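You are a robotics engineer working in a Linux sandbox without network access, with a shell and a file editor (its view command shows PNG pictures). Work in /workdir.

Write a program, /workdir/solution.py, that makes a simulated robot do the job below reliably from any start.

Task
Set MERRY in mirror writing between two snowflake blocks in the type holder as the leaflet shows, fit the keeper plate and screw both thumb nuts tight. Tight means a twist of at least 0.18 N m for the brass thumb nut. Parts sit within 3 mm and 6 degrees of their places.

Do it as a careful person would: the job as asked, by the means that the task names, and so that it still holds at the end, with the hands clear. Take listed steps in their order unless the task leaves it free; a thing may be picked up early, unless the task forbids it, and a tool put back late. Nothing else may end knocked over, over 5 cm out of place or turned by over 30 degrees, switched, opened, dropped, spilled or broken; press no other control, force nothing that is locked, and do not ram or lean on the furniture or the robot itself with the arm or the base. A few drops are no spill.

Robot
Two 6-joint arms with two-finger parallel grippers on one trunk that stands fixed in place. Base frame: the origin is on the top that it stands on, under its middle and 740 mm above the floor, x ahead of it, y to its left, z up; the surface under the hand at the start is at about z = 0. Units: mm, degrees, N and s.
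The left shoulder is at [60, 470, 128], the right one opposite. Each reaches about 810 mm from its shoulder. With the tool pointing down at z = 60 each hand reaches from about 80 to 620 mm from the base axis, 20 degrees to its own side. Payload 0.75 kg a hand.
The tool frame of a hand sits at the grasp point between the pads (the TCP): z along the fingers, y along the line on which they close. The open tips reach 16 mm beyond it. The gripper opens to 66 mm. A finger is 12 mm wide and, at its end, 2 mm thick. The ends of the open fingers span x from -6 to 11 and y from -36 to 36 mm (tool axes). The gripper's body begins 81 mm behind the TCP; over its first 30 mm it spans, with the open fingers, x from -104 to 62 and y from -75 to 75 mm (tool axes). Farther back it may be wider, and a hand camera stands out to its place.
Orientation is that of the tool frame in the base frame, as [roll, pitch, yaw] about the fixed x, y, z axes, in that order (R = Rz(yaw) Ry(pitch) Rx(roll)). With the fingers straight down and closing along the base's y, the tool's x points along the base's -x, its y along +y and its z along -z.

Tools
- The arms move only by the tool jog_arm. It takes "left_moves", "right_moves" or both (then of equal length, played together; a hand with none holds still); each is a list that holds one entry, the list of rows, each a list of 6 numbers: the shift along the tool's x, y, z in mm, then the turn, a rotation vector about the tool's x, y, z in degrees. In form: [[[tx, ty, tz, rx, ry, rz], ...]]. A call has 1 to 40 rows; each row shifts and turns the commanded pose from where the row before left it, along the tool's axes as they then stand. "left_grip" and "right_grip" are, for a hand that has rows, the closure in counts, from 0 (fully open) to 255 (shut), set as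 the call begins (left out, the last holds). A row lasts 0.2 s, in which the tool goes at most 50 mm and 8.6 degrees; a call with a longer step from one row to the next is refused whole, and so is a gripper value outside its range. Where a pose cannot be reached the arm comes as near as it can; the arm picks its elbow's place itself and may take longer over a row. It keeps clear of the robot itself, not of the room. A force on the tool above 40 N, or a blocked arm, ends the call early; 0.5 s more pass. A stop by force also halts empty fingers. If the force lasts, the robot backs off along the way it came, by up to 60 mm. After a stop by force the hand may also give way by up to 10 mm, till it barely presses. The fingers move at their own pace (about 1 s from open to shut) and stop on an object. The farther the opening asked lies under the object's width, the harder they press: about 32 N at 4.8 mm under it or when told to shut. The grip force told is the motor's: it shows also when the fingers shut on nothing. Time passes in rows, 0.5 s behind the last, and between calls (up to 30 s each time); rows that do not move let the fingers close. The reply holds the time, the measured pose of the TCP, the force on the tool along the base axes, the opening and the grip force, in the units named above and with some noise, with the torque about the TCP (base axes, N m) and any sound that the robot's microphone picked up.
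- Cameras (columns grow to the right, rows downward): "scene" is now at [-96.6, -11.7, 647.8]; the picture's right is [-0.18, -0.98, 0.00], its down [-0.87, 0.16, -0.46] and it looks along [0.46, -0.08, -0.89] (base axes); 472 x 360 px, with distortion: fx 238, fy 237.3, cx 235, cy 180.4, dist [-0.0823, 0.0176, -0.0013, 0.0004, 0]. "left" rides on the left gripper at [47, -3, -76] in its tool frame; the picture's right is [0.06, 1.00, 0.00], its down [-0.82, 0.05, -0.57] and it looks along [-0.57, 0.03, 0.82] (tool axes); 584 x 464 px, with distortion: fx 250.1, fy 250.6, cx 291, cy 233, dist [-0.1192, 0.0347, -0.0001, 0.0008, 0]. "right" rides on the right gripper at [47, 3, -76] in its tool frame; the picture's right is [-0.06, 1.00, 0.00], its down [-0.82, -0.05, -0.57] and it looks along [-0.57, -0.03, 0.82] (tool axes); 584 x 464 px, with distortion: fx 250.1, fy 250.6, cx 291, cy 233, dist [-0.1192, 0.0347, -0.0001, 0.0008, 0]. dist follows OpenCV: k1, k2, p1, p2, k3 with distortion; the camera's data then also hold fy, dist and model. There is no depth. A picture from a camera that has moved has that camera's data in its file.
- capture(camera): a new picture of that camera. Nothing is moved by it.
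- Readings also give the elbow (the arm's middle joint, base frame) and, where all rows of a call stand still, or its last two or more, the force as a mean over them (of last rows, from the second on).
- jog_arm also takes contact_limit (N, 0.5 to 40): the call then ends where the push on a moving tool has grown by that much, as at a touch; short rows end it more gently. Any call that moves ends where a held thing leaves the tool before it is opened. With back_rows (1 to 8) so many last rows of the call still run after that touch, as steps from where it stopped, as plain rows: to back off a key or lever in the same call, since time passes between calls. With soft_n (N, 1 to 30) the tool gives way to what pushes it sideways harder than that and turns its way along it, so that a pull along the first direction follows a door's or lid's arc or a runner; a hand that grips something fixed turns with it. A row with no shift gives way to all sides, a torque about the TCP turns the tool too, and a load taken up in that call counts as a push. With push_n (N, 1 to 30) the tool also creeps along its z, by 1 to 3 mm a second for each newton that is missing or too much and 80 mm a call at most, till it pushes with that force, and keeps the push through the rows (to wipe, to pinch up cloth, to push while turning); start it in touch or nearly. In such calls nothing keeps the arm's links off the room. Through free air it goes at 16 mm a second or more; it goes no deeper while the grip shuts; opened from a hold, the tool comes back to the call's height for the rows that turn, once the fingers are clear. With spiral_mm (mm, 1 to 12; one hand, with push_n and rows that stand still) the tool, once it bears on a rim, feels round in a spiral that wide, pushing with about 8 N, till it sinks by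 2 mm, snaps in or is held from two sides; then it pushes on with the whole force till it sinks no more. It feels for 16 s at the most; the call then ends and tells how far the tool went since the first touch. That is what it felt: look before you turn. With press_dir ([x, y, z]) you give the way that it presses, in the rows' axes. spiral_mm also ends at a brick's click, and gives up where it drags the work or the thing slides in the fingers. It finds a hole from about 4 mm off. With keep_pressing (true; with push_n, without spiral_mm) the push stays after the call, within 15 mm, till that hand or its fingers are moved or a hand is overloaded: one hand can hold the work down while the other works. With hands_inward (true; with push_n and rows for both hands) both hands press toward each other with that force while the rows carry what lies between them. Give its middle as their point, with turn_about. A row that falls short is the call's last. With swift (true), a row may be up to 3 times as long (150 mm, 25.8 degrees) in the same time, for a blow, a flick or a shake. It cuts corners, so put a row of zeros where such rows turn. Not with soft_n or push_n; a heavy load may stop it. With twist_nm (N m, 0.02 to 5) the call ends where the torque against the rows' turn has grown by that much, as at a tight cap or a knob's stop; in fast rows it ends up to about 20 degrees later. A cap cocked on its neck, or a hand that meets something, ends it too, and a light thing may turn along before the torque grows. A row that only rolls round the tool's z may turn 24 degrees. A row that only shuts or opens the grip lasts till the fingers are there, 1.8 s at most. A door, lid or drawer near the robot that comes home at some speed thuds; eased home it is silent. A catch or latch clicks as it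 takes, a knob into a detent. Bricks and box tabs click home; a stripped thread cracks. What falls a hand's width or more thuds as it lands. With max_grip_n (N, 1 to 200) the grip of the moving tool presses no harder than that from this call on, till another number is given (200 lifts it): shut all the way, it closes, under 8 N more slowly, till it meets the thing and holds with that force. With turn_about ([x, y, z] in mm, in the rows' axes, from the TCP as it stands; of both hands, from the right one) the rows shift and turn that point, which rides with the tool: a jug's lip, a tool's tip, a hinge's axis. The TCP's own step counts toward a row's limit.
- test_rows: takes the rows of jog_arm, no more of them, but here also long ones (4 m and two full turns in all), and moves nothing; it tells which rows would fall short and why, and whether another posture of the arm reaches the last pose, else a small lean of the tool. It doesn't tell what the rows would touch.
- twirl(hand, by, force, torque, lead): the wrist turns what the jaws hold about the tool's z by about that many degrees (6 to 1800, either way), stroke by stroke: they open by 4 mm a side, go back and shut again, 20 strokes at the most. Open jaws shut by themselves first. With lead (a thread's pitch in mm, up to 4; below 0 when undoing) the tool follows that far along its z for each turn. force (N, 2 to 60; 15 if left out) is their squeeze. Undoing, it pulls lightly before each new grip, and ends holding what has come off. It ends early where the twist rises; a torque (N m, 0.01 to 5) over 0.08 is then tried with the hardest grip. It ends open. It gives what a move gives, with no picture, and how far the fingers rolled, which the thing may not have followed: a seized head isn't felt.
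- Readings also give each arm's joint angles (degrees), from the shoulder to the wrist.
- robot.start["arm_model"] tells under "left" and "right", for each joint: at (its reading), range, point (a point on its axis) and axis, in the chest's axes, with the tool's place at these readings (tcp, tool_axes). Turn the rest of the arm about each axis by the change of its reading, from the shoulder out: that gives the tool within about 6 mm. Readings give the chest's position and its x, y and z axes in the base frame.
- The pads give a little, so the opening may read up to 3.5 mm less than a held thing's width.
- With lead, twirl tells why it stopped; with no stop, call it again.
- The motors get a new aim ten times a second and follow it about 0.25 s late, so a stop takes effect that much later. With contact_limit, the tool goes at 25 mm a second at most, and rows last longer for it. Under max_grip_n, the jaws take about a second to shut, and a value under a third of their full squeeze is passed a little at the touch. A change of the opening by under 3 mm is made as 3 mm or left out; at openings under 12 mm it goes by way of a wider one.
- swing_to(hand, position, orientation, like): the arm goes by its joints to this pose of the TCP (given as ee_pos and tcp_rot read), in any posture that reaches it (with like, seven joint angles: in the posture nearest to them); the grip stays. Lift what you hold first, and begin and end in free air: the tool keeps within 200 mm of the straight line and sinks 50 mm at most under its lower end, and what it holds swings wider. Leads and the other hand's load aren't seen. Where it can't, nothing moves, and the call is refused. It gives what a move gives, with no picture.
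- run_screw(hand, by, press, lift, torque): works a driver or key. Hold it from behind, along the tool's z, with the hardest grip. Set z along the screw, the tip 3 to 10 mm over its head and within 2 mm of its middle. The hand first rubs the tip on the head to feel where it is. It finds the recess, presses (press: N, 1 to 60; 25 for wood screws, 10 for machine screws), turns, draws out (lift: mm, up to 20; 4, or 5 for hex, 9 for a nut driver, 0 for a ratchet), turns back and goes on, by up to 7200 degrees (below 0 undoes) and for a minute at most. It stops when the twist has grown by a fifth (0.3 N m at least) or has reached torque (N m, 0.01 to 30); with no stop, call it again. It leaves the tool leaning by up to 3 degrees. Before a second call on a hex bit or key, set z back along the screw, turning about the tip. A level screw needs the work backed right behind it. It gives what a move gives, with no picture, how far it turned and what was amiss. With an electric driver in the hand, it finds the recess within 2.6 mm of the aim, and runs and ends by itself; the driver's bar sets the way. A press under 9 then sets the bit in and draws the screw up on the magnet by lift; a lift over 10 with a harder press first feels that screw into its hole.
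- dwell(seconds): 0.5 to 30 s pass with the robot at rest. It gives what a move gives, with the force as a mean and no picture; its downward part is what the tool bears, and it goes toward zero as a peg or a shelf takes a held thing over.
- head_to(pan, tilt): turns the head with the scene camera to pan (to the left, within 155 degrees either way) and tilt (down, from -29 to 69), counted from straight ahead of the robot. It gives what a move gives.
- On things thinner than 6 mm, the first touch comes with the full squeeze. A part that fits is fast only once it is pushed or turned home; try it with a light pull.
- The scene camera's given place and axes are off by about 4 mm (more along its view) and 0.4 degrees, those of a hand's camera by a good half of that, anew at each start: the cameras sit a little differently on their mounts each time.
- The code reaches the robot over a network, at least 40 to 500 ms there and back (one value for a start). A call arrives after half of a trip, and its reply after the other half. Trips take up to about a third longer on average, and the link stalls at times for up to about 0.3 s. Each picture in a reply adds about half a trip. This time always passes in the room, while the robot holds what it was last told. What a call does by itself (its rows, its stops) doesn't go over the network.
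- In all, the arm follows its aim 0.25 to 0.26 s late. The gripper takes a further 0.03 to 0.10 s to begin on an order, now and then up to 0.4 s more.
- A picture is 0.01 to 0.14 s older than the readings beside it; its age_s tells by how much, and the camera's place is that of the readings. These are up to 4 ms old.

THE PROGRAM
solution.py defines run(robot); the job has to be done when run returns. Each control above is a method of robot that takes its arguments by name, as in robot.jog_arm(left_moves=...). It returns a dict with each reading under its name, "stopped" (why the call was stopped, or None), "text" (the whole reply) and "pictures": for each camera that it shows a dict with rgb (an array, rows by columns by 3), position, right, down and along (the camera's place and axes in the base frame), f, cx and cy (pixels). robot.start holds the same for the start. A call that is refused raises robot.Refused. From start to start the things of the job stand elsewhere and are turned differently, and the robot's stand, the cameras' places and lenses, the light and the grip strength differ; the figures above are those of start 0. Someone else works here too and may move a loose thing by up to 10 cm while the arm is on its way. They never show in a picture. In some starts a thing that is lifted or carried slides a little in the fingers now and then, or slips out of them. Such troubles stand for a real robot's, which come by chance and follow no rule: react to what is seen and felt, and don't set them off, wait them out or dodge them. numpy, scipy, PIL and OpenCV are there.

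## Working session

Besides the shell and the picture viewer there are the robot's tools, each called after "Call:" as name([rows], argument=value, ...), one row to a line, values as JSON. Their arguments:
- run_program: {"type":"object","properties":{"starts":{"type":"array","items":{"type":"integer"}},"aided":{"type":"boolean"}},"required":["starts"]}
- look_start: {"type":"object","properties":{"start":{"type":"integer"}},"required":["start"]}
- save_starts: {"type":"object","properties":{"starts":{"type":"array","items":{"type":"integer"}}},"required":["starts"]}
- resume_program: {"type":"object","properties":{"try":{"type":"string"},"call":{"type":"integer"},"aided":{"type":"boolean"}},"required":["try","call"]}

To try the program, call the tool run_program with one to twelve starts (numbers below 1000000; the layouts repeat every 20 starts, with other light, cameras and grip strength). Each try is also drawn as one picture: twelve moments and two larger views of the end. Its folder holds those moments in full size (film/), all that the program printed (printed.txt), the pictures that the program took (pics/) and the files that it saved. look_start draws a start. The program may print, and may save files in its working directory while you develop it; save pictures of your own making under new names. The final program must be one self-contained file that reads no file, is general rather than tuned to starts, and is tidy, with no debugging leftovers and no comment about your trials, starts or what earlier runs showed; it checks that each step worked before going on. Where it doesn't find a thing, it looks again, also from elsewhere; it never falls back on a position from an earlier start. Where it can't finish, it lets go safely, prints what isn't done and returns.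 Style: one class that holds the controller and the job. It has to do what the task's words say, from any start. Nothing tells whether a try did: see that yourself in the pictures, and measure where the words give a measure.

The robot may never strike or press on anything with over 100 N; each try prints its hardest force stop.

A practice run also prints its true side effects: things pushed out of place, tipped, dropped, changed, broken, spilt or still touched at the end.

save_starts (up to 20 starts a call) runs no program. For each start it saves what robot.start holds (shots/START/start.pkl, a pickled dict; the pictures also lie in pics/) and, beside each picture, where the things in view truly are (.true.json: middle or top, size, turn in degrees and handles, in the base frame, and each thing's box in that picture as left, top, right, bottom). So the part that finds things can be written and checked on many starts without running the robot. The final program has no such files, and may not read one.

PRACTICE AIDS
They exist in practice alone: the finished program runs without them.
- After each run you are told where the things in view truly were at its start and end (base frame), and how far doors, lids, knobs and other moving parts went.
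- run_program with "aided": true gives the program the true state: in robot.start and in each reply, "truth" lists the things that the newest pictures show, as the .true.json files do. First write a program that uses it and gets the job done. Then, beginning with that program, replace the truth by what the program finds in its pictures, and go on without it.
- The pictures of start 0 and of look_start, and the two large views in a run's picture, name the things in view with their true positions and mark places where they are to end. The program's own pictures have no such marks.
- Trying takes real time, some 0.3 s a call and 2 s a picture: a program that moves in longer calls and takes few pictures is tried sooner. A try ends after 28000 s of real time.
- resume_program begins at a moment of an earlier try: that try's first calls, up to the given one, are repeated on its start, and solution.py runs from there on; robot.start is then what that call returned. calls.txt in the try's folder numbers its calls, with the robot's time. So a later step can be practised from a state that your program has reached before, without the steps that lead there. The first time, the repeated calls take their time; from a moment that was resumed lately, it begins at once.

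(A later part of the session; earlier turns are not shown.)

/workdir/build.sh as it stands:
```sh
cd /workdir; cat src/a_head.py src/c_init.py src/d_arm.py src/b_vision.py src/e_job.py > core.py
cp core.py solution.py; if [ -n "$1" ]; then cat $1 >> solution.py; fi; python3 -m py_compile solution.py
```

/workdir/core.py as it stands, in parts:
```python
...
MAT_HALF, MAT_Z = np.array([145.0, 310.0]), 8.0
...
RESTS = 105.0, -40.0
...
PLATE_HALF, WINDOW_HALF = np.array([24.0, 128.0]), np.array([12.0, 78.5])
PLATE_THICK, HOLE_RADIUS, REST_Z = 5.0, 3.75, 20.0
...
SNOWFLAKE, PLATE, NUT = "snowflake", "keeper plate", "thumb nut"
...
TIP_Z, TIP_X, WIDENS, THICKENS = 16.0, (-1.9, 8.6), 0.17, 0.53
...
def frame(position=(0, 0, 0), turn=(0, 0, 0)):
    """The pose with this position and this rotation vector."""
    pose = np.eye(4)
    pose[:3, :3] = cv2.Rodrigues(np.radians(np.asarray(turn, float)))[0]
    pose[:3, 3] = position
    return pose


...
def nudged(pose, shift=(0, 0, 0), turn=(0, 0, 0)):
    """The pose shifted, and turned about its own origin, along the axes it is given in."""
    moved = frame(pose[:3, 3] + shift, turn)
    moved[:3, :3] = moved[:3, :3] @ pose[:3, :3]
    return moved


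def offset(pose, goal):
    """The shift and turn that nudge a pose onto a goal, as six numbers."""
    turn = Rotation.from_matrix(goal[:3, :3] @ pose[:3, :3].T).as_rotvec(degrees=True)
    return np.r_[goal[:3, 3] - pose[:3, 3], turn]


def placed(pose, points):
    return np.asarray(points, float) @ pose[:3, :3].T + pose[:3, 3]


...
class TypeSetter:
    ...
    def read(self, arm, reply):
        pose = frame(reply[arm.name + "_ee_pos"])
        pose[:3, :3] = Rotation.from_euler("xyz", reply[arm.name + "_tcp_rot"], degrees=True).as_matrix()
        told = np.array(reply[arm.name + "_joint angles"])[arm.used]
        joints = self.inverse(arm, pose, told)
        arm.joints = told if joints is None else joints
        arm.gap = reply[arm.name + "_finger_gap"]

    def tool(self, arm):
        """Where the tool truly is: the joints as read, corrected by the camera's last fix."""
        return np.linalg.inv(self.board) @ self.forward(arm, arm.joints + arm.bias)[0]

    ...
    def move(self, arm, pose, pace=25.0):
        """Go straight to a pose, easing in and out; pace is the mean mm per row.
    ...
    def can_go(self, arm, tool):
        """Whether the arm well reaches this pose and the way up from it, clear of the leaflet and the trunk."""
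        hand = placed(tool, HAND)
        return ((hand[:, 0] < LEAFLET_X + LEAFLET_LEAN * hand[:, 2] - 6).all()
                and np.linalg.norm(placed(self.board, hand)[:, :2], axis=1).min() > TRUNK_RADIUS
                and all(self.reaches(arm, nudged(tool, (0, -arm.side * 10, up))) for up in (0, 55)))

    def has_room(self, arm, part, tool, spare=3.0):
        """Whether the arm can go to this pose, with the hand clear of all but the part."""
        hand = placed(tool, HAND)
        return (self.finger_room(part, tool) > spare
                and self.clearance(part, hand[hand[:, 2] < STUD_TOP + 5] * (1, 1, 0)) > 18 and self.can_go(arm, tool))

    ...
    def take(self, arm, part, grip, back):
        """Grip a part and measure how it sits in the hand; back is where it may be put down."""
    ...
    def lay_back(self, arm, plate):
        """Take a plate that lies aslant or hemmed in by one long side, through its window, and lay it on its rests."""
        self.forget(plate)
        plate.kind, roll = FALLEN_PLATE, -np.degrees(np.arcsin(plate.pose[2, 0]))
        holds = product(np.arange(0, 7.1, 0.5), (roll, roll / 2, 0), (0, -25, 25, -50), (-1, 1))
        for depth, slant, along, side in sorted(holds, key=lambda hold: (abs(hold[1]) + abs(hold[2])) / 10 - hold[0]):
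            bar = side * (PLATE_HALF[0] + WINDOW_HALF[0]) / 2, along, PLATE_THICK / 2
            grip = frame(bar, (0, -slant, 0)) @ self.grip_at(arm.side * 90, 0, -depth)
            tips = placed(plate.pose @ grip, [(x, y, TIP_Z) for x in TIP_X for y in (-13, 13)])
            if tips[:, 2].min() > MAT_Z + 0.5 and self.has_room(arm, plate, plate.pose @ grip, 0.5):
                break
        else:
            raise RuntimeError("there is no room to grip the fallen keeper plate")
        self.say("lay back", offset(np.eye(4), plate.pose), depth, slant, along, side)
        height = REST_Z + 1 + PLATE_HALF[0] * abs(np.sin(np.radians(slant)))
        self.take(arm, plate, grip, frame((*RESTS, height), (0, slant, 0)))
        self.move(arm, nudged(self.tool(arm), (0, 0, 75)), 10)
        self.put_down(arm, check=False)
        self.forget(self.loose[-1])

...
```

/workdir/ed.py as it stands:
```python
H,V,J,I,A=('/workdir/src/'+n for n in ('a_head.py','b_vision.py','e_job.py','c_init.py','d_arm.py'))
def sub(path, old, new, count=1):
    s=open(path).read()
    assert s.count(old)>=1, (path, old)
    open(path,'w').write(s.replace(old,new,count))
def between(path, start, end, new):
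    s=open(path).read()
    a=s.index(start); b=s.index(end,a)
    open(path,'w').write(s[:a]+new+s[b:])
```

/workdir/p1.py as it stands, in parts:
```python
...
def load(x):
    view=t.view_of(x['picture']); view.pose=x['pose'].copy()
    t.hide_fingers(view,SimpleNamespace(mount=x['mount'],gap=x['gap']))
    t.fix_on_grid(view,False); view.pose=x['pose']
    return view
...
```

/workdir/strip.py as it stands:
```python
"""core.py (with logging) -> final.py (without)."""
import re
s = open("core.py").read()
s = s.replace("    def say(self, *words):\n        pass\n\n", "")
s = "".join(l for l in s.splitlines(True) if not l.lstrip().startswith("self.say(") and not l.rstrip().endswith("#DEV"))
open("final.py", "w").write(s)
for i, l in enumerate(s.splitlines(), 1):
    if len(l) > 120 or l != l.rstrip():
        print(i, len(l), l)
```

```bash
cd /workdir && grep -h "lay back\|TEST truth" runs/032_start*/out.txt | cut -c1-160; python3 - <<'EOF'
from ed import *
s = open(J).read()
a = s.index("            tips = placed(plate.pose @ grip, [(x, y, TIP_Z)")
b = s.index("        self.move(arm, nudged(self.tool(arm), (0, 0, 75)), 10)")
new = '''            tips = placed(plate.pose @ grip, [(x, y, TIP_Z) for x in TIP_X for y in (-13, 13)])
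            back = frame((*RESTS, REST_Z + 1 + PLATE_HALF[0] * abs(np.sin(np.radians(slant)))), (0, slant, 0))
            if (tips[:, 2].min() > MAT_Z + 0.5 and self.has_room(arm, plate, plate.pose @ grip, 0.5)
                    and self.can_go(arm, back @ grip)):
                break
        else:
            raise RuntimeError("there is no room to grip the fallen keeper plate")
        self.say("lay back", offset(np.eye(4), plate.pose), depth, slant, along, side)
        self.take(arm, plate, grip, back)
'''
open(J, "w").write(s[:a] + new + s[b:])
EOF
sh build.sh dev_plate.py
cat > p3.py <<'EOF'
import pickle, sys, time, numpy as np
from core import *
np.set_printoptions(suppress=True, precision=1, linewidth=200)
class Stop(Exception): pass
class T(TypeSetter):
    def say(self, *w): print("    ", *w); raise Stop
st = 1
start = pickle.load(open(f"shots/{st}/start.pkl", "rb"))
views = pickle.load(open(f"runs/031_start{st}/views.pkl", "rb"))
for pose in ((30, -8, 24, 0, 33, -4), (77, 28, 16, 0, -19, 0), (68.6, -26.5, 15.3, 0, -16.6, 0), (50, -20, 14, 0, 14, 0), (60,-30,8,0,0,0), (85,-40,18,0,-20,5)):
    t = T(SimpleNamespace(start=start))
    t.board = views[-1]["board"]
    t.right.bias = views[-1]["bias"]
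    t0 = time.time()
    try:
        t.lay_back(t.right, SimpleNamespace(kind=PLATE, pose=frame(pose[:3], pose[3:])))
    except Stop: pass
    except RuntimeError as e: print(pose, e)
    print(round(time.time() - t0, 1))
EOF
python3 p3.py
```

```text
[273 v60] TEST truth [([61.0, -26.0, 21.0], -2, 14, [8.0, 31.0])]
[279 v62] lay back [ 61.  -23.4  17.3  -1.7 -13.4  -1.7] 7.00 0 0 1
[252 v60] TEST truth [([40.0, -17.0, 18.0], 0, 21, [8.0, 30.0])]
[258 v62] lay back [ 38.7 -13.1  17.1   0.1  21.3   0.1] 4.00 21.26 0 1
[247 v58] TEST truth [([56.0, -19.0, 14.0], 0, 14, [8.0, 25.0])]
[253 v60] lay back [ 54.3 -21.7  10.   -0.2   8.8  -0.1] 1.00 8.84 0 1
[264 v60] TEST truth [([60.0, -22.0, 15.0], 0, 2, [8.0, 20.0])]
[270 v62] lay back [ 56.2 -22.6  11.7  -1.4   0.4   0.1] 5.00 0 0 1
[272 v62] TEST truth [([40.0, -11.0, 19.0], 0, 19, [8.0, 28.0])]
[278 v64] lay back [ 42.7 -13.3  15.9   0.2  18.8   0. ] 3.50 18.81 0 1
[257 v57] TEST truth [([50.0, -17.0, 17.0], 0, 17, [8.0, 27.0])]
[263 v59] lay back [ 46.4 -17.7  15.4   0.1  17.    0. ] 3.50 17.04 0 1
[271 v64] TEST truth [([60.0, -23.0, 13.0], 0, 8, [8.0, 20.0])]
[277 v66] lay back [ 59.3 -21.4  11.5   0.1   6.9   0.2] 3.00 6.85 0 1
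[249 v57] TEST truth [([12.0, -2.0, 41.0], -2, 40, [20.0, 61.0])]
[255 v59] lay back [ 7.8  0.9 38.3 -0.7 40.3 -2.2] 7.00 0 0 -1
[250 v58] TEST truth [([45.0, -21.0, 16.0], 0, 16, [8.0, 26.0])]
[256 v60] lay back [ 48.8 -19.8  15.1  -0.   16.   -0.1] 4.00 15.96 0 1
[247 v58] TEST truth [([71.0, -31.0, 18.0], 0, 19, [8.0, 29.0])]
[253 v60] lay back [ 74.1 -28.8  16.3   0.3 -19.    0.1] 7.00 0 0 1
(30, -8, 24, 0, 33, -4) there is no room to grip the fallen keeper plate
0.3
     lay back [ 77.  28.  16.   0. -19.   0.] 7.0 0 -25 1
0.4
     lay back [ 68.6 -26.5  15.3   0.  -16.6   0. ] 7.0 0 -25 1
0.4
     lay back [ 50. -20.  14.   0.  14.   0.] 3.5 14.0 -25 1
0.5
     lay back [ 60. -30.   8.   0.   0.   0.] 1.5 -0.0 -25 1
0.5
     lay back [ 85. -40.  18.   0. -20.   5.] 7.0 0 -25 1
0.3
```

Call:
run_program(starts=[1,21,34,38], aided=true)

```text
start 1: the program ran to its end; ended at 851 s after 557 calls; force stops 0; side effects: none; picture: runs/033_start1/film.png
truly, at the start (base frame, mm): snowflake type block middle [388.0, 198.0, 20.0], turned -90.0 degrees; letter m type block middle [264.0, 250.0, 20.0], turned -90.0 degrees; letter e type block middle [435.0, 257.0, 20.0], turned -13.0 degrees; letter r type block middle [264.0, 146.0, 20.0], turned -90.0 degrees; letter r type block middle [450.0, 198.0, 20.0], turned -90.0 degrees; letter y type block middle [326.0, 250.0, 20.0], turned -90.0 degrees; snowflake type block middle [264.0, 198.0, 20.0], turned -90.0 degrees; keeper plate middle [455.0, -50.0, 23.0], turned -90.0 degrees; brass thumb nut middle [380.0, -225.0, 16.0], turned -90.0 degrees; brass thumb nut middle [310.0, -225.0, 16.0], turned -90.0 degrees; letter n type block middle [388.0, 250.0, 20.0], turned -90.0 degrees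; letter l type block middle [326.0, 198.0, 20.0], turned -90.0 degrees; tin middle [225.0, -605.0, 12.0], turned -90.0 degrees; iron type holder middle [350.0, -10.0, 26.0], turned -90.0 degrees; type project board middle [350.0, -10.0, 10.0], turned -90.0 degrees; leaflet middle [622.0, -75.0, 133.0], turned -88.0 degrees
truly, at the end (base frame, mm): snowflake type block middle [349.0, -76.0, 25.0], turned -90.0 degrees; letter m type block middle [349.0, -54.0, 25.0], turned -90.0 degrees; letter e type block middle [349.0, -32.0, 25.0], turned -90.0 degrees; letter r type block middle [349.0, -10.0, 25.0], turned -90.0 degrees; letter r type block middle [349.0, 11.0, 25.0], turned -90.0 degrees; letter y type block middle [350.0, 33.0, 25.0], turned -90.0 degrees; snowflake type block middle [350.0, 56.0, 25.0], turned -90.0 degrees; keeper plate middle [350.0, -9.0, 22.0], turned -90.0 degrees; brass thumb nut middle [349.0, -122.0, 32.0], turned -177.0 degrees; brass thumb nut middle [349.0, 102.0, 32.0], turned -109.0 degrees; tin middle [225.0, -605.0, 12.0], turned -90.0 degrees; letter n type block middle [388.0, 250.0, 20.0], turned -90.0 degrees; snowman middle [130.0, -600.0, 31.0], turned -90.0 degrees; letter l type block middle [326.0, 198.0, 20.0], turned -90.0 degrees; cube middle [35.0, -605.0, 18.0], turned -78.0 degrees
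Trouble: test drop
Done.

start 21: the program ran to its end; ended at 795 s after 537 calls; force stops 0; side effects: none; picture: runs/033_start21/film.png
truly, at the start (base frame, mm): snowflake type block middle [388.0, 198.0, 20.0], turned -90.0 degrees; letter m type block middle [264.0, 250.0, 20.0], turned -90.0 degrees; letter e type block middle [435.0, 257.0, 20.0], turned -13.0 degrees; letter r type block middle [264.0, 146.0, 20.0], turned -90.0 degrees; letter r type block middle [450.0, 198.0, 20.0], turned -90.0 degrees; letter y type block middle [326.0, 250.0, 20.0], turned -90.0 degrees; snowflake type block middle [264.0, 198.0, 20.0], turned -90.0 degrees; keeper plate middle [455.0, -50.0, 23.0], turned -90.0 degrees; brass thumb nut middle [380.0, -225.0, 16.0], turned -90.0 degrees; brass thumb nut middle [310.0, -225.0, 16.0], turned -90.0 degrees; letter l type block middle [326.0, 198.0, 20.0], turned -90.0 degrees; letter n type block middle [388.0, 250.0, 20.0], turned -90.0 degrees; tin middle [225.0, -605.0, 12.0], turned -90.0 degrees; iron type holder middle [350.0, -10.0, 26.0], turned -90.0 degrees; type project board middle [350.0, -10.0, 10.0], turned -90.0 degrees; snowman middle [130.0, -600.0, 31.0], turned -90.0 degrees
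truly, at the end (base frame, mm): snowflake type block middle [349.0, -76.0, 25.0], turned -90.0 degrees; letter m type block middle [349.0, -54.0, 25.0], turned -90.0 degrees; letter e type block middle [349.0, -32.0, 25.0], turned -90.0 degrees; letter r type block middle [349.0, -10.0, 25.0], turned -90.0 degrees; letter r type block middle [349.0, 11.0, 25.0], turned -90.0 degrees; letter y type block middle [349.0, 33.0, 25.0], turned -90.0 degrees; snowflake type block middle [350.0, 56.0, 25.0], turned -90.0 degrees; keeper plate middle [349.0, -9.0, 22.0], turned -90.0 degrees; brass thumb nut middle [349.0, -122.0, 32.0], turned -173.0 degrees; brass thumb nut middle [349.0, 102.0, 32.0], turned -112.0 degrees; tin middle [225.0, -605.0, 12.0], turned -90.0 degrees; letter n type block middle [388.0, 250.0, 20.0], turned -90.0 degrees; snowman middle [130.0, -600.0, 31.0], turned -90.0 degrees; letter l type block middle [326.0, 198.0, 20.0], turned -90.0 degrees; cube middle [35.0, -605.0, 18.0], turned -78.0 degrees
Trouble: the snowflake is no longer where it was seen
Trouble: test drop
Done.

start 34: the program ran to its end; ended at 970 s after 565 calls; force stops 0; side effects: none; picture: runs/033_start34/film.png
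truly, at the start (base frame, mm): snowflake type block middle [370.0, 180.0, 20.0], turned 168.0 degrees; letter m type block middle [264.0, 250.0, 20.0], turned -90.0 degrees; letter e type block middle [450.0, 250.0, 20.0], turned -90.0 degrees; letter r type block middle [264.0, 146.0, 20.0], turned -90.0 degrees; letter r type block middle [430.0, 178.0, 20.0], turned -91.0 degrees; letter y type block middle [326.0, 250.0, 20.0], turned -90.0 degrees; snowflake type block middle [264.0, 198.0, 20.0], turned -90.0 degrees; keeper plate middle [455.0, -50.0, 23.0], turned -90.0 degrees; brass thumb nut middle [380.0, -225.0, 16.0], turned -90.0 degrees; brass thumb nut middle [310.0, -225.0, 16.0], turned -90.0 degrees; tin middle [225.0, -605.0, 12.0], turned -90.0 degrees; letter n type block middle [388.0, 250.0, 20.0], turned -90.0 degrees; letter l type block middle [326.0, 198.0, 20.0], turned -90.0 degrees; snowman middle [130.0, -600.0, 31.0], turned -90.0 degrees; iron type holder middle [350.0, -10.0, 26.0], turned -90.0 degrees; type project board middle [350.0, -10.0, 10.0], turned -90.0 degrees
truly, at the end (base frame, mm): snowflake type block middle [349.0, -75.0, 25.0], turned 90.0 degrees; letter m type block middle [349.0, -53.0, 25.0], turned -90.0 degrees; letter e type block middle [349.0, -31.0, 25.0], turned -90.0 degrees; letter r type block middle [349.0, -10.0, 25.0], turned -90.0 degrees; letter r type block middle [349.0, 12.0, 25.0], turned -90.0 degrees; letter y type block middle [349.0, 34.0, 25.0], turned -90.0 degrees; snowflake type block middle [349.0, 58.0, 25.0], turned -90.0 degrees; keeper plate middle [349.0, -8.0, 22.0], turned -90.0 degrees; brass thumb nut middle [348.0, -121.0, 32.0], turned 168.0 degrees; brass thumb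 nut middle [348.0, 103.0, 32.0], turned -124.0 degrees; tin middle [225.0, -605.0, 12.0], turned -90.0 degrees; letter n type block middle [387.0, 251.0, 20.0], turned -90.0 degrees; snowman middle [130.0, -600.0, 31.0], turned -90.0 degrees; letter l type block middle [325.0, 199.0, 20.0], turned -90.0 degrees; cube middle [35.0, -605.0, 18.0], turned -78.0 degrees
Trouble: test drop
Done.

start 38: the program ran to its end; ended at 841 s after 538 calls; force stops 0; side effects: none; picture: runs/033_start38/film.png
truly, at the start (base frame, mm): snowflake type block middle [388.0, 198.0, 20.0], turned -90.0 degrees; letter m type block middle [264.0, 250.0, 20.0], turned -90.0 degrees; letter e type block middle [450.0, 250.0, 20.0], turned -90.0 degrees; letter r type block middle [264.0, 146.0, 20.0], turned -90.0 degrees; letter r type block middle [450.0, 198.0, 20.0], turned -90.0 degrees; letter y type block middle [326.0, 250.0, 20.0], turned -90.0 degrees; snowflake type block middle [279.0, 191.0, 20.0], turned 171.0 degrees; keeper plate middle [455.0, -50.0, 23.0], turned -90.0 degrees; brass thumb nut middle [380.0, -225.0, 16.0], turned -90.0 degrees; brass thumb nut middle [310.0, -225.0, 16.0], turned -90.0 degrees; letter l type block middle [326.0, 198.0, 20.0], turned -90.0 degrees; letter n type block middle [388.0, 250.0, 20.0], turned -90.0 degrees; tin middle [225.0, -605.0, 12.0], turned -90.0 degrees; iron type holder middle [350.0, -10.0, 26.0], turned -90.0 degrees; type project board middle [350.0, -10.0, 10.0], turned -90.0 degrees; snowman middle [130.0, -600.0, 31.0], turned -90.0 degrees
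truly, at the end (base frame, mm): snowflake type block middle [349.0, -77.0, 25.0], turned -90.0 degrees; letter m type block middle [349.0, -55.0, 25.0], turned -90.0 degrees; letter e type block middle [349.0, -33.0, 25.0], turned -90.0 degrees; letter r type block middle [349.0, -11.0, 25.0], turned -90.0 degrees; letter r type block middle [349.0, 10.0, 25.0], turned -90.0 degrees; letter y type block middle [349.0, 32.0, 25.0], turned -90.0 degrees; snowflake type block middle [349.0, 55.0, 25.0], turned 90.0 degrees; keeper plate middle [349.0, -9.0, 22.0], turned -90.0 degrees; brass thumb nut middle [348.0, -123.0, 32.0], turned -175.0 degrees; brass thumb nut middle [349.0, 101.0, 32.0], turned -116.0 degrees; tin middle [225.0, -605.0, 12.0], turned -90.0 degrees; snowman middle [130.0, -600.0, 31.0], turned -90.0 degrees; letter n type block middle [387.0, 250.0, 20.0], turned -90.0 degrees; letter l type block middle [325.0, 198.0, 20.0], turned -90.0 degrees; cube middle [35.0, -605.0, 18.0], turned -78.0 degrees
Trouble: test drop
Done.
```

```bash
cd /workdir && sh build.sh && python3 strip.py && cp final.py solution.py && grep -c "say(" solution.py; wc -l solution.py; python3 -m pyflakes solution.py 2>&1 | head; grep -n "truth\|open(\|pickle\|DEV\|start [0-9]\|trial" solution.py; sed -n '/def view_of/,/def calibrate/p' solution.py | head -260
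```

```text
0
1477 solution.py
python3.13: No module named pyflakes
556:            def misfit(trial):
557:                return ((self.pixels(view, placed(trial, points)) - found) * normals).sum(axis=1)[sharp]
737:        def distances(trial, rays):
738:            camera = np.linalg.inv(trial) @ view.pose
769:            def drawing(trial):
770:                glyph, wood = (0.5 - 0.5 * np.tanh(d / blur) for d in distances(trial, rays))
779:                pose = settle(pose, lambda trial: drawing(trial) @ shades - seen, spread, 0.2 * contrast, anchor, 3)
826:        def distances(trial):
827:            x, y, z = np.moveaxis(placed(np.linalg.inv(trial), samples), -1, 0)
833:        def drawing(trial):
834:            return 0.5 - 0.5 * np.tanh(distances(trial) / blur)
847:            pose = settle(pose, lambda trial: drawing(trial) - seen, spread, 1.0, anchor)
    def view_of(self, picture):
        """A picture with its lens, and its camera's pose in the base frame as the robot gives it."""
        pose = frame(picture["position"])
        axes = np.c_[picture["right"], picture["down"], picture["along"]]
        pose[:3, :3] = Rotation.from_matrix(axes).as_matrix()
        rgb = picture["rgb"].astype(np.float32)
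        lens = np.array([[picture["f"], 0, picture["cx"]],
                         [0, picture["fy"], picture["cy"]], [0, 0, 1]])
        view = SimpleNamespace(rgb=rgb, lens=lens, bend=np.array(picture["dist"], float), pose=pose,
                               hidden=np.zeros(rgb.shape[:2], np.uint8))
        soft = cv2.GaussianBlur(rgb, (0, 0), 0.7)
        view.red = cv2.GaussianBlur((rgb[..., 0] / 255) ** 2.2, (0, 0), 0.8)
        view.warmth = (soft[..., 0] - soft[..., 2]) / (soft[..., 0] + soft[..., 2] + 20)
        view.colours = np.dstack([soft / 255, view.warmth])
        logs = np.log(cv2.GaussianBlur(rgb, (0, 0), 1.2) + 4)
        view.tint, view.light = logs @ np.float32([1, -1.6, 0.6]), logs.mean(axis=2)
        yellow = 0.35 * view.warmth - view.tint
        view.brass = np.clip((yellow - np.percentile(yellow, 70) - 0.08) / 0.2, 0, 1).astype(np.float32)
        return view

    @staticmethod
    def pixels(view, points):
        """Where points show in the picture; those beside or behind the camera land far outside."""
        local = (points - view.pose[:3, 3]) @ view.pose[:3, :3]
        depth = np.maximum(local[..., 2], 1e-3)
        x, y = np.clip(local[..., 0] / depth, -9, 9), np.clip(local[..., 1] / depth, -9, 9)
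        k1, k2, p1, p2, k3 = view.bend
        r = x * x + y * y
        gain = 1 + r * (k1 + r * (k2 + r * k3))
        bent = np.stack([x * gain + 2 * p1 * x * y + p2 * (r + 2 * x * x),
                         y * gain + 2 * p2 * x * y + p1 * (r + 2 * y * y)], axis=-1)
        return bent * np.diag(view.lens)[:2] + view.lens[:2, 2]

    @staticmethod
    def rays(view, pixels):
        """The directions, in the camera's frame, in which these pixels look."""
        flat = cv2.undistortPointsIter(np.asarray(pixels, float).reshape(-1, 1, 2), view.lens,
                                       view.bend, None, None, (3, 20, 1e-6)).reshape(-1, 2)
        return np.c_[flat, np.ones(len(flat))]

    @staticmethod
    def landing(camera, rays, z):
        """The (x, y) at which a camera's rays meet the level z."""
        ways = rays @ camera[:3, :3].T
        return camera[:2, 3] + ways[:, :2] * ((z - camera[2, 3]) / np.minimum(ways[:, 2:], -1e-3))

    @staticmethod
    def shows(view, pixels):
        """Which pixels lie in the picture and not behind a finger."""
        rows, columns = view.hidden.shape
        u, v = np.moveaxis(np.clip(pixels, 0, (columns - 1, rows - 1)).astype(int), -1, 0)
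        return (u > 2) & (u < columns - 3) & (v > 2) & (v < rows - 3) & (view.hidden[v, u] == 0)

    def from_above(self, view, channel, grid, z):
        """A channel of the picture on a level grid of points, and where it can be trusted."""
        pixels = self.pixels(view, np.dstack([grid, np.full(grid.shape[:2], z)])).astype(np.float32)
        steep = np.linalg.norm(grid - view.pose[:2, 3], axis=-1) < 1.5 * (view.pose[2, 3] - z)
        return cv2.remap(channel, pixels, None, cv2.INTER_LINEAR), self.shows(view, pixels) & steep

    def hide_fingers(self, view, arm):
        tool = view.pose @ np.linalg.inv(arm.mount)
        for side in (-1, 1):
            rings = [[(x + way * (WIDENS * back + 0.5), side * (arm.gap / 2 + y), TIP_Z + 0.5 - back)
                      for x, way in zip(TIP_X, (-1, 1)) for y in (0, 2 + THICKENS * back)]
                     for back in range(0, 71, 10)]
            pixels = self.pixels(view, placed(tool, rings)).round().astype(np.int32)
            for lower, upper in zip(pixels, pixels[1:]):
                cv2.fillConvexPoly(view.hidden, cv2.convexHull(np.vstack([lower, upper])), 1)

    def fit_edges(self, view, pose, edges, spread, reaches, shiny=False):
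        """Pull a pose onto edges that are brighter to the left of their tangents, seen from the camera.

        On a shiny thing any change of colour will do. Gives the pose and the share of the edge
        points in view that lie on such an edge.
        """
        anchor = pose
        for reach in reaches:
            seen = self.shows(view, self.pixels(view, placed(pose, edges[0])))
            if seen.sum() < 12:
                return pose, 0.0
            points, tangents = edges[0][seen], edges[1][seen]
            starts = self.pixels(view, placed(pose, points))
            along = self.pixels(view, placed(pose, points + 0.1 * tangents)) - starts
            normals = along[:, ::-1] * (1, -1) / np.linalg.norm(along, axis=1, keepdims=True)
            steps = np.arange(-reach - 1, reach + 1.1, 0.5)
            samples = (starts[:, None] + steps[:, None] * normals[:, None]).astype(np.float32)
            profile = cv2.remap(view.colours if shiny else view.red, samples, None, cv2.INTER_CUBIC,
                                borderMode=cv2.BORDER_REPLICATE)
            if shiny:
                rise, least = np.linalg.norm(profile[:, 2:] - profile[:, :-2], axis=-1), 0.03
            elif reach > 4:
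                profile = np.log(np.abs(profile) + 0.003)
                rise, least = profile[:, 2:] - profile[:, :-2], 0.08
            else:
                rise, least = profile[:, 2:] - profile[:, :-2], 0.08 * (profile.mean(axis=1) + 0.01)
            best = 1 + (rise * (1 - 0.4 * (steps[1:-1] / reach) ** 2))[:, 1:-1].argmax(axis=1)
            before, peak, after = (rise[np.arange(len(best)), best + i] for i in (-1, 0, 1))
            between = (before - after) / np.minimum(2 * (before - 2 * peak + after), -1e-6)
            found = starts + normals * (steps[best + 1] + 0.5 * np.clip(between, -1, 1))[:, None]
            sharp = peak > least
            if sharp.sum() < 12:
                return pose, 0.0

            def misfit(trial):
                return ((self.pixels(view, placed(trial, points)) - found) * normals).sum(axis=1)[sharp]

            pose = settle(pose, misfit, spread, reach / 8, anchor)
        return pose, np.sum(1 / (1 + misfit(pose) ** 2)) / len(points)

    def fit_mount(self, arm, view):
        """How the camera really sits on its hand, by the open fingers' outlines, and how well they show."""
        points, tangents = [], []
        for side in (-1, 1):
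            y = side * FULL_GAP / 2
            corners = np.array([(TIP_X[0] - 30 * WIDENS, y, TIP_Z - 30), (TIP_X[0], y, TIP_Z),
                                (TIP_X[1], y, TIP_Z),
                                (TIP_X[1] + 30 * WIDENS, y + side * 30 * THICKENS, TIP_Z - 30)])
            for start, end, count in zip(corners, corners[1:], (14, 7, 14)):
                points.append(np.linspace(start, end, count + 2)[1:-1])
                tangents.append(np.tile(side * (end - start) / np.linalg.norm(end - start), (count, 1)))
        view.pose = arm.told_mount
        tool, share = self.fit_edges(view, np.eye(4), (np.vstack(points), np.vstack(tangents)),
                                     (5, 5, 5, 0, 0, 0), (14, 6, 3, 2))
        return np.linalg.inv(tool) @ arm.told_mount, share

    # ------------------------------------------------------------------ the board

    @staticmethod
    def mat_mask(view, expected, share):
        """The pixels with the mat's green; at least that share of the expected ones is mat."""
        lit = view.light > np.percentile(view.light[expected], 60) - 1.1
        tints = view.tint[expected & lit]
        level = np.median(tints[tints < np.percentile(tints, 50 * share) + 0.07])
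        mask = lit & (view.tint < level + 0.06) & (view.hidden == 0)
        warmth = cv2.GaussianBlur(view.warmth, (0, 0), 1.5)
        mask = (mask & (np.abs(warmth - np.median(warmth[mask & expected])) < 0.12)).astype(np.uint8)
        mask = cv2.morphologyEx(mask, cv2.MORPH_CLOSE, np.ones((3, 3), np.uint8))
        return cv2.morphologyEx(mask, cv2.MORPH_OPEN, np.ones((5, 5), np.uint8))

    def find_board(self, view):
        """The board's pose in the base frame from the scene camera, or None."""
        grid = plane((0, -700), (800, 700), 2.0)
        mask = self.mat_mask(view, np.ones(view.tint.shape, bool), 0.06)
        mask = cv2.morphologyEx(self.from_above(view, mask, grid, MAT_Z)[0], cv2.MORPH_CLOSE,
                                np.ones((9, 9), np.uint8))
        count, labels, stats, _ = cv2.connectedComponentsWithStats(mask)
        if count < 2:
            return None
        points = grid[labels == 1 + stats[1:, cv2.CC_STAT_AREA].argmax()]
        best = None
        for yaw in np.arange(-45, 45, 0.25):
            turned = points[::5] @ upright(0, 0, 0, yaw)[:2, :2]
            low, high = np.percentile(turned, (0.5, 99.5), axis=0)
            if best is None or np.prod(high - low) < np.prod(best[0]):
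                best = high - low, upright(0, 0, 0, yaw) @ upright(*(low + high) / 2, 0)
        return best[1] if np.abs(best[0] - 2 * MAT_HALF).max() < 40 else None

    def grid_lines(self, view, ridges, reach, margin):
        """Measure each cell side of the mat's grid: a ray to it, the axis across it, its precision in mm."""
        lines = []
        steps = np.arange(-reach, reach + 0.1, 0.25)
        for axis, (across, along) in enumerate((np.eye(3)[:2], np.eye(3)[1::-1])):
            cells = GRID_ORIGIN + plane((-180, -340), (180, 340), GRID_PITCH).reshape(-1, 2)
            middles = np.c_[cells, np.full(len(cells), MAT_Z)] + along * GRID_PITCH / 2
            pixels = self.pixels(view, middles)
            wide, long = (self.pixels(view, middles + way) - pixels for way in (across, along))
            length = np.linalg.norm(long, axis=1) + 1e-9
            width = np.abs(wide[:, 0] * long[:, 1] - wide[:, 1] * long[:, 0]) / length
            seen = self.shows(view, pixels) & (width > 0.45) & (outside(middles, MAT_HALF) < margin)
            if seen.sum() < 10:
                return None
            middles, width, length = middles[seen], width[seen], length[seen]
            runs = np.arange(-8.5, 8.6, 0.5)
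            samples = self.pixels(view, middles[:, None, None] + steps[:, None, None] * across
                                  + runs[:, None] * along).astype(np.float32)
            values = cv2.remap(ridges, samples.reshape(len(middles), -1, 2), None, cv2.INTER_LINEAR)
            values, usable = np.moveaxis(values.reshape(*samples.shape[:3], 2), -1, 0)
            profile = values.sum(axis=2) / np.sqrt(np.maximum(usable.sum(axis=2), 1))
            index, best = np.arange(len(middles)), 1 + profile[:, 1:-1].argmax(axis=1)
            before, peak, after = (profile[index, best + i] for i in (-1, 0, 1))
            between = np.clip((before - after) / np.minimum(2 * (before - 2 * peak + after), -1e-6), -1, 1)
            cover = usable[index, best]
            points = (middles + (steps[best] + 0.25 * between)[:, None] * across
                      + (cover @ runs / np.maximum(cover.sum(axis=1), 1))[:, None] * along)
            signal = peak * np.sqrt(length / 6)
            good = (signal > 2.5) & (cover.mean(axis=1) > 0.35) & (peak >= np.maximum(before, after))
            lines.append(np.c_[(points - view.pose[:3, 3]) @ view.pose[:3, :3], np.full(len(good), axis),
                               np.maximum(signal, 1), width][good])
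        lines = np.vstack(lines)
        if len(lines) < 25:
            return None
        signal = np.minimum(lines[:, 4], 1.3 * np.median(lines[:, 4]))
        return lines[:, :3], lines[:, 3].astype(int), np.hypot(0.12, 1.0 / signal) / lines[:, 5]

    def fix_on_grid(self, view, wide):
        """Correct the view's pose by the mat's grid; wide, where it may be far off. True if it holds."""
        samples = plane((4, 4), np.array(view.tint.shape[::-1]) - 4, 6).reshape(-1, 2).astype(int)
        samples = samples[self.shows(view, samples)]
        sample_rays, (u, v) = self.rays(view, samples), samples.T

        def on_mat(camera):
            low, high = (self.landing(camera, sample_rays, z) for z in (MAT_Z, RIM_Z))
            return ((outside(low, MAT_HALF) < 0) & (outside(low, HOLDER_HALF) > 0)
                    & (outside(high, HOLDER_HALF) > 0))

        def across(camera):
            return (self.landing(camera, rays, MAT_Z) - GRID_ORIGIN)[np.arange(len(axis)), axis]

        def misfit(camera):
            return wrapped(across(camera), GRID_PITCH) / precision

        def in_phase(camera):
            waves = np.exp(2j * np.pi * across(camera) / GRID_PITCH) / precision ** 2
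            sums = np.array([waves[axis == i].sum() for i in (0, 1)])
            return np.abs(sums).sum(), nudged(camera, (*-np.angle(sums) * GRID_PITCH / 2 / np.pi, 0))

        def refined(camera, scales):
            for scale in scales:
                camera = settle(camera, misfit, (5, 5, 5, 2, 2, 2), scale)
            return np.abs(misfit(camera)) < 2.5, camera

        guess, expected = view.pose, np.zeros(view.tint.shape, bool)
        expected[v, u] = on_mat(view.pose)
        if expected.sum() < 200:
            return False
        view.mat = self.mat_mask(view, expected, 0.4)
        even = ndimage.gaussian_gradient_magnitude(view.light, 2.0) < 0.025
        inner = cv2.erode(view.mat * even, np.ones((7, 7), np.uint8))
        if inner.sum() < 3000:
            return False
        ridges = -ndimage.gaussian_laplace(np.sqrt(view.rgb.mean(axis=2) + 30), 1.2)
        ridges = np.dstack([np.clip(ridges / (1.48 * np.median(np.abs(ridges[inner > 0]))), -12, 12) * inner, inner])
        turns, lifts = (np.arange(-6, 6.1, 2), (-12, -4, 4, 12)) if wide else ((0,), (0,))
        for reach in (GRID_PITCH / 2, 2.5):
            lines = self.grid_lines(view, ridges.astype(np.float32), reach, 30 if wide else -12)
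            if lines is None:
                return False
            rays, axis, precision = lines
            if reach > 2.5:
                guesses = sorted((in_phase(nudged(view.pose, (0, 0, lift), (a, b, c))) for lift in lifts
                                  for a in turns for b in turns for c in turns), key=lambda fit: -fit[0])
                close, view.pose = max((refined(camera, (12, 4)) for _, camera in guesses[:6]),
                                       key=lambda fit: fit[0].sum())
            else:
                close, view.pose = refined(view.pose, (5, 2))
        if min(close[axis == i].sum() for i in (0, 1)) < 10 or close.mean() < 0.65:
            return False
        bright = view.light[v, u] > np.median(view.light[view.mat > 0]) - 0.5
        votes = np.where(view.mat[v, u] > 0, 1, -1 * bright)
        cells = [nudged(view.pose, (*cell, 0)) for cell in plane((-40, -40), (40, 40), GRID_PITCH).reshape(-1, 2)]
        scores = [votes[on_mat(camera)].sum() - (1 if wide else 15) * np.linalg.norm(camera[:2, 3] - guess[:2, 3])
                  for camera in cells]
        view.pose = cells[np.argmax(scores)]
        return True

    # ------------------------------------------------------------------ the parts

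    @staticmethod
    def glyph_field(kind):
        """Distances to a glyph's outline, below zero inside, every 0.1 mm over 40 x 40 mm."""
```

```bash
cd /workdir && grep -n "guess\|probe" src/b_vision.py | cut -c1-140; sed -i 's/\btrial\b/probe/g' src/b_vision.py && sh build.sh && python3 strip.py && cp final.py solution.py && cp final.py tmp/final_v2.py && python3 - <<'EOF'
import ast, builtins
src = open('/workdir/solution.py').read()
tree = ast.parse(src)
names = {}
for n in ast.walk(tree):
    if isinstance(n, ast.Name): names.setdefault(n.id, []).append(type(n.ctx).__name__)
attrs = {n.attr for n in ast.walk(tree) if isinstance(n, ast.Attribute)}
print("stored, never loaded:", [k for k, v in names.items() if 'Load' not in v])
print("functions never used:", [n.name for n in ast.walk(tree) if isinstance(n, ast.FunctionDef) and n.name not in attrs and 'Load' not in names.get(n.name, [])])
for f in ast.walk(tree):
    if isinstance(f, ast.FunctionDef):
        st = {n.id for n in ast.walk(f) if isinstance(n, ast.Name) and isinstance(n.ctx, ast.Store)}
        ld = {n.id for n in ast.walk(f) if isinstance(n, ast.Name) and isinstance(n.ctx, ast.Load)}
        if st - ld - {'_'}: print(f.name, st - ld)
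EOF
sed -n '/def glyph_field/,/def calibrate/p' solution.py
```

```text
224:        guess, expected = view.pose, np.zeros(view.tint.shape, bool)
242:                guesses = sorted((in_phase(nudged(view.pose, (0, 0, lift), (a, b, c))) for lift in lifts
244:                close, view.pose = max((refined(camera, (12, 4)) for _, camera in guesses[:6]),
254:        scores = [votes[on_mat(camera)].sum() - (1 if wide else 15) * np.linalg.norm(camera[:2, 3] - guess[:2, 3])
stored, never loaded: ['_']
functions never used: ['__init__']
    def glyph_field(kind):
        """Distances to a glyph's outline, below zero inside, every 0.1 mm over 40 x 40 mm."""
        if kind == SNOWFLAKE:
            arm = [([(0, 0), (0, 7.2)], 1.15), ([(-1.7, 6.1), (0, 4.5), (1.7, 6.1)], 0.8)]
            strokes = [(np.array(points) @ upright(0, 0, 0, yaw)[:2, :2], radius)
                       for points, radius in arm for yaw in range(0, 360, 60)]
        else:
            strokes = [(np.array(points, float), 1.55) for points in STROKES[kind]]
        face = plane((-20, -20), (20, 20), 0.1)[..., ::-1] * (-1, 1)
        field = np.full(face.shape[:2], np.inf)
        for points, radius in strokes:
            for start, way in zip(points, np.diff(points, axis=0)):
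                share = np.clip((face - start) @ way / (way @ way), 0, 1)[..., None]
                field = np.minimum(field, np.linalg.norm(face - start - share * way, axis=-1) - radius)
        return field.astype(np.float32)

    def to_glyph(self, kind, points):
        cells = ((points[..., ::-1] + 20) * 10).astype(np.float32)
        return cv2.remap(self.fields[kind], cells, None, cv2.INTER_LINEAR, borderMode=cv2.BORDER_REPLICATE)

    def fit_part(self, view, kind, pose, spread, face_only=False):
        """Fit a drawing of a part to the picture; gives its pose and how well it explains it.

        Of a block among other things, only the face is compared. A fallen part is left
        where it was examined, and only the fingers' gap tells whether it is held.
        """
        def distances(probe, rays):
            camera = np.linalg.inv(probe) @ view.pose
            foot, top = self.landing(camera, rays, 0.0), self.landing(camera, rays, 1.0)

            def at(*levels):
                return foot + np.array(levels)[:, None, None] * (top - foot)

            glyph = self.to_glyph(kind, at(FACE_TOP, (FACE_TOP + GLYPH_TOP) / 2, GLYPH_TOP)).min(axis=0)
            if face_only:
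                return glyph, outside(at(FACE_TOP)[0], BODY_HALF)
            return glyph, np.minimum(outside(at(*np.linspace(FOOT_TOP, FACE_TOP, 7)), BODY_HALF).min(axis=0),
                                     outside(at(0, FOOT_TOP / 2, FOOT_TOP), FOOT_HALF).min(axis=0))

        if kind in FALLEN:
            return pose, 1.0
        if kind in self.edges:
            return self.fit_edges(view, pose, self.edges[kind], spread, (8, 4, 2), shiny=kind == NUT)
        anchor, score = pose, 0.0
        size = np.linalg.norm(placed(pose, (0, 0, FACE_TOP)) - view.pose[:3, 3]) / view.lens[0, 0]
        box = [(*corner, z) for corner in rectangle(FOOT_HALF + 4) for z in (0, GLYPH_TOP)]
        for blur in (2.2 * size + 0.3, 1.7 * size):
            corners = np.clip(self.pixels(view, placed(pose, box)), 0, view.tint.shape[::-1])
            pixels = plane(corners.min(axis=0), corners.max(axis=0), 1).reshape(-1, 2).astype(int)
            pixels = pixels[self.shows(view, pixels)]
            if not 100 < len(pixels) < 40000:
                return pose, 0.0
            rays = self.rays(view, pixels)
            near = distances(pose, rays)[1] < (-0.5 if face_only else 2.5)
            if near.sum() * size ** 2 < 150:
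                return pose, 0.0
            rays, seen = rays[near], view.warmth[pixels[near, 1], pixels[near, 0]]

            def drawing(probe):
                glyph, wood = (0.5 - 0.5 * np.tanh(d / blur) for d in distances(probe, rays))
                layers = [glyph, 1 - glyph] if face_only else [glyph, wood * (1 - glyph), (1 - wood) * (1 - glyph)]
                return np.column_stack(layers)

            for _ in range(2):
                shades = np.linalg.lstsq(drawing(pose), seen, rcond=None)[0]
                contrast = shades[1] - shades[0]
                if contrast < 0.1:
                    return pose, 0.0
                pose = settle(pose, lambda probe: drawing(probe) @ shades - seen, spread, 0.2 * contrast, anchor, 3)
            score = 1 - np.mean((drawing(pose) @ shades - seen) ** 2) / seen.var()
        return pose, score

    def find_blocks(self, view, middle, reach, z=MAT_Z):
        """The upright blocks that stand at height z, on the mat or in the holder, within reach of a point."""
        grid = plane(np.subtract(middle, reach + 11), np.add(middle, reach + 11), 1.0)
        warmth, trusted = self.from_above(view, view.warmth, grid, z + GLYPH_TOP - 1)
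        disc = np.linalg.norm(plane((-10, -10), (10, 10), 1.0), axis=-1) <= 10.5
        spots = np.argwhere(disc) - 10
        mean, square = (cv2.filter2D(a, -1, disc / disc.sum()) for a in (warmth, warmth ** 2))
        cells = np.argwhere(ndimage.binary_erosion(trusted, disc) & (square - mean ** 2 > 0.07 ** 2))
        if not len(cells):
            return []
        labels = [(kind, yaw) for kind in self.fields for yaw in range(-180, 180, 6)]
        drawings = np.array([np.tanh(self.to_glyph(kind, (spots @ upright(0, 0, 0, yaw)[:2, :2])[None])[0])
                             for kind, yaw in labels])
        patches = warmth[cells[:, :1] + spots[:, 0], cells[:, 1:] + spots[:, 1]]
        for rows in (drawings, patches):
            rows -= rows.mean(axis=1, keepdims=True)
            rows /= np.linalg.norm(rows, axis=1, keepdims=True)
        matches = patches @ drawings.T
        best, blocks = matches.max(axis=1), []
        while best.max() > 0.62:
            top = best.argmax()
            close = np.flatnonzero(np.abs(cells - cells[top]).max(axis=1) <= 3)
            scores = matches[close].max(axis=0)
            fits, tried = [], []
            for index in np.argsort(-scores):
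                kind, yaw = labels[index]
                if scores[index] < best[top] - 0.15 or len(tried) == 4:
                    break
                period = 180 if kind in (SNOWFLAKE, "N") else 360
                if any(kind == other and abs(wrapped(yaw - turn, period)) < 25 for other, turn in tried):
                    continue
                tried.append((kind, yaw))
                x, y = grid[tuple(cells[close[matches[close, index].argmax()]])]
                pose, score = self.fit_part(view, kind, upright(x, y, z, yaw), (2, 2, 0, 0, 0, 6), z > MAT_Z)
                fits.append(SimpleNamespace(kind=kind, pose=pose, score=score))
            block = max(fits, key=lambda fit: fit.score)
            if block.score > 0.72:
                blocks.append(block)
            best[np.linalg.norm(cells - cells[top], axis=1) < (17 if block.score > 0.72 else 8)] = 0
        return blocks

    def fit_brass(self, views, pose, spread, blurs):
        """Fit a nut's outline, in any attitude, to the brass in some pictures; gives its pose and how well it fits."""
        def distances(probe):
            x, y, z = np.moveaxis(placed(np.linalg.inv(probe), samples), -1, 0)
            radius = np.hypot(x, y)
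            head = np.maximum(radius - NUT_FLATS, COLLAR_HEIGHT - z)
            collar = np.maximum(radius - COLLAR_RADIUS, -z)
            return np.maximum(np.minimum(head, collar), z - NUT_HEIGHT).min(axis=0)

        def drawing(probe):
            return 0.5 - 0.5 * np.tanh(distances(probe) / blur)

        anchor, patch = pose, plane((-24, -24), (24, 24), 1.5).reshape(-1, 2)
        for blur in blurs:
            samples, seen = [], []
            for view in views:
                points = placed(pose, NUT_HEAD) + patch @ view.pose[:3, :2].T
                points = points[self.shows(view, self.pixels(view, points))]
                ways = points - view.pose[:3, 3]
                ways /= np.linalg.norm(ways, axis=1, keepdims=True)
                samples.append(points + np.arange(-20, 20.1, 1.25)[:, None, None] * ways)
                seen.append(ndimage.map_coordinates(view.brass, self.pixels(view, points).T[::-1], order=1))
            samples, seen = np.hstack(samples), np.hstack(seen)
            pose = settle(pose, lambda probe: drawing(probe) - seen, spread, 1.0, anchor)
        drawn, seen = drawing(pose), seen * (distances(pose) < 5)
        return pose, 2 * drawn @ seen / max(drawn @ drawn + seen @ seen, 100)

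    def find_nuts(self, view, middle, reach):
        """The nuts that stand on the mat within reach of a point; any other brass off the studs is a fallen nut."""
        level = MAT_Z + NUT_HEIGHT
        grid = plane(np.subtract(middle, reach + 16), np.add(middle, reach + 16), 1.0)
        colours, trusted = self.from_above(view, view.colours, grid, level)
        brass = ndimage.gaussian_filter(self.from_above(view, view.brass, grid, level)[0] * trusted, 7)
        slopes = np.stack(np.gradient(cv2.GaussianBlur(colours, (0, 0), 0.6), axis=(0, 1)), axis=-1)
        rings, nuts = np.zeros(trusted.shape), []
        for x, y in polygon(1, 24):
            across, along = (np.linalg.norm(slopes @ np.float32(way), axis=-1) for way in ((x, y), (y, -x)))
            edge = np.clip((across - 1.5 * along) / 0.03, 0, 1) * trusted
            rings += ndimage.shift(edge, (-NUT_RADIUS * x, -NUT_RADIUS * y), order=1) / 24
        for place, half in FIXTURES:
            rings[outside(grid - place, half) < 22] = 0
        while rings.max() > 0.45:
            spot = grid[np.unravel_index(rings.argmax(), rings.shape)]
            (pose, score), (_, on_its_head) = (
                self.fit_edges(view, upright(*spot, MAT_Z), edges, (2, 2, 0, 0, 0, 0), (4, 3, 2), shiny=True)
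                for edges in (self.edges[NUT], self.head_down))
            rings[np.linalg.norm(grid - spot, axis=-1) < (22 if score > 0.6 else 3)] = 0
            if score > max(0.6, on_its_head - 0.05):
                nuts.append(SimpleNamespace(kind=NUT, pose=pose))
        whole = ndimage.distance_transform_edt(np.pad(trusted, 1))[1:-1, 1:-1] > 12
        for spot in grid[(brass == ndimage.maximum_filter(brass, 15)) & (brass > 0.3) & whole]:
            ray = (np.r_[spot, level] - view.pose[:3, 3]) @ view.pose[:3, :3]
            on_stud = np.linalg.norm(np.abs(self.landing(view.pose, ray[None], 38)) - (0, STUD_Y)) < 9
            if not on_stud and all(np.linalg.norm(spot - nut.pose[:2, 3]) > 20 for nut in nuts):
                nuts.append(SimpleNamespace(kind=FALLEN_NUT, pose=upright(*spot, MAT_Z)))
        return nuts

    def fit_fallen_nut(self, views, pose):
        """The pose of a nut in any attitude from pictures of several sides, and how well it fits.

        Of poses that look alike, the one that lies squarely on one of the board's levels is taken.
        """
        def merit(fit):
            hovers = np.abs(nut_bottom(fit[0]) - np.array([MAT_Z, RIM_Z, *(top for *_, top in SET_LINE)])).min()
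            return fit[1] - 0.004 * hovers - 0.012 * abs(np.sin(np.radians(2 * lean_of(fit[0]))))

        head = placed(self.fit_brass(views, pose, (20, 20, 20, 0, 0, 0), (6, 4, 2))[0], NUT_HEAD)
        attitudes = [(0, 0), (0, 180), *product(range(0, 360, 60), (60, 120))]
        fits = [self.fit_brass(views, nut_pose(head, *attitude), (5, 5, 5, 40, 40, 0), (2, 0.8))
                for attitude in attitudes]
        return max(fits, key=merit)

    def find_plates(self, view, middle, reach):
        """The plate, if it lies within reach of a point: on its rests, on the mat, or aslant against something."""
        grid = plane(np.subtract(middle, reach + 135), np.add(middle, reach + 135), 3.0)
        stencil = plane((-135, -135), (135, 135), 3.0)
        fits = [(None, 0.0)]
        for z, slant in ((REST_Z, 0), (MAT_Z, 0), (16, 20), (24, 32), (32, 20), (36, 42)):
            red, trusted = self.from_above(view, view.red, grid, z + PLATE_THICK)
            cool = self.from_above(view, view.warmth, grid, z + PLATE_THICK)[0] < 0.13
            bright = red > 1.9 * np.median(view.red[view.mat > 0])
            votes = (np.where(bright & cool, 1, -1) * trusted).astype(np.float32)
            best = (0, None)
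            for yaw in range(-90, 90, 2):
                local = stencil @ upright(0, 0, 0, yaw)[:2, :2] / (np.cos(np.radians(slant)), 1)
                rim = outside(local, PLATE_HALF)
                drawing = np.where((rim < 0) & (outside(local, WINDOW_HALF) > 0), 1, -1) * (rim < 6)
                match = cv2.filter2D(votes, -1, drawing / np.abs(drawing).sum(), borderType=cv2.BORDER_CONSTANT)
                if match.max() > best[0]:
                    best = match.max(), upright(*grid[np.unravel_index(match.argmax(), match.shape)], z, yaw)
            if best[0] > 0.35:
                fits += [self.fit_part(view, PLATE, best[1] @ frame(turn=(0, roll, 0)), (4, 4, 4, 1, 1 + slant / 4, 2))
                         for roll in {slant, -slant}]
            pose, score = max(fits, key=lambda fit: fit[1])
            if score > 0.93:
                break
        return [SimpleNamespace(kind=PLATE, pose=pose, score=score)] if score > 0.7 else []

    # ------------------------------------------------------------------ getting ready

    def calibrate(self, arm):
```

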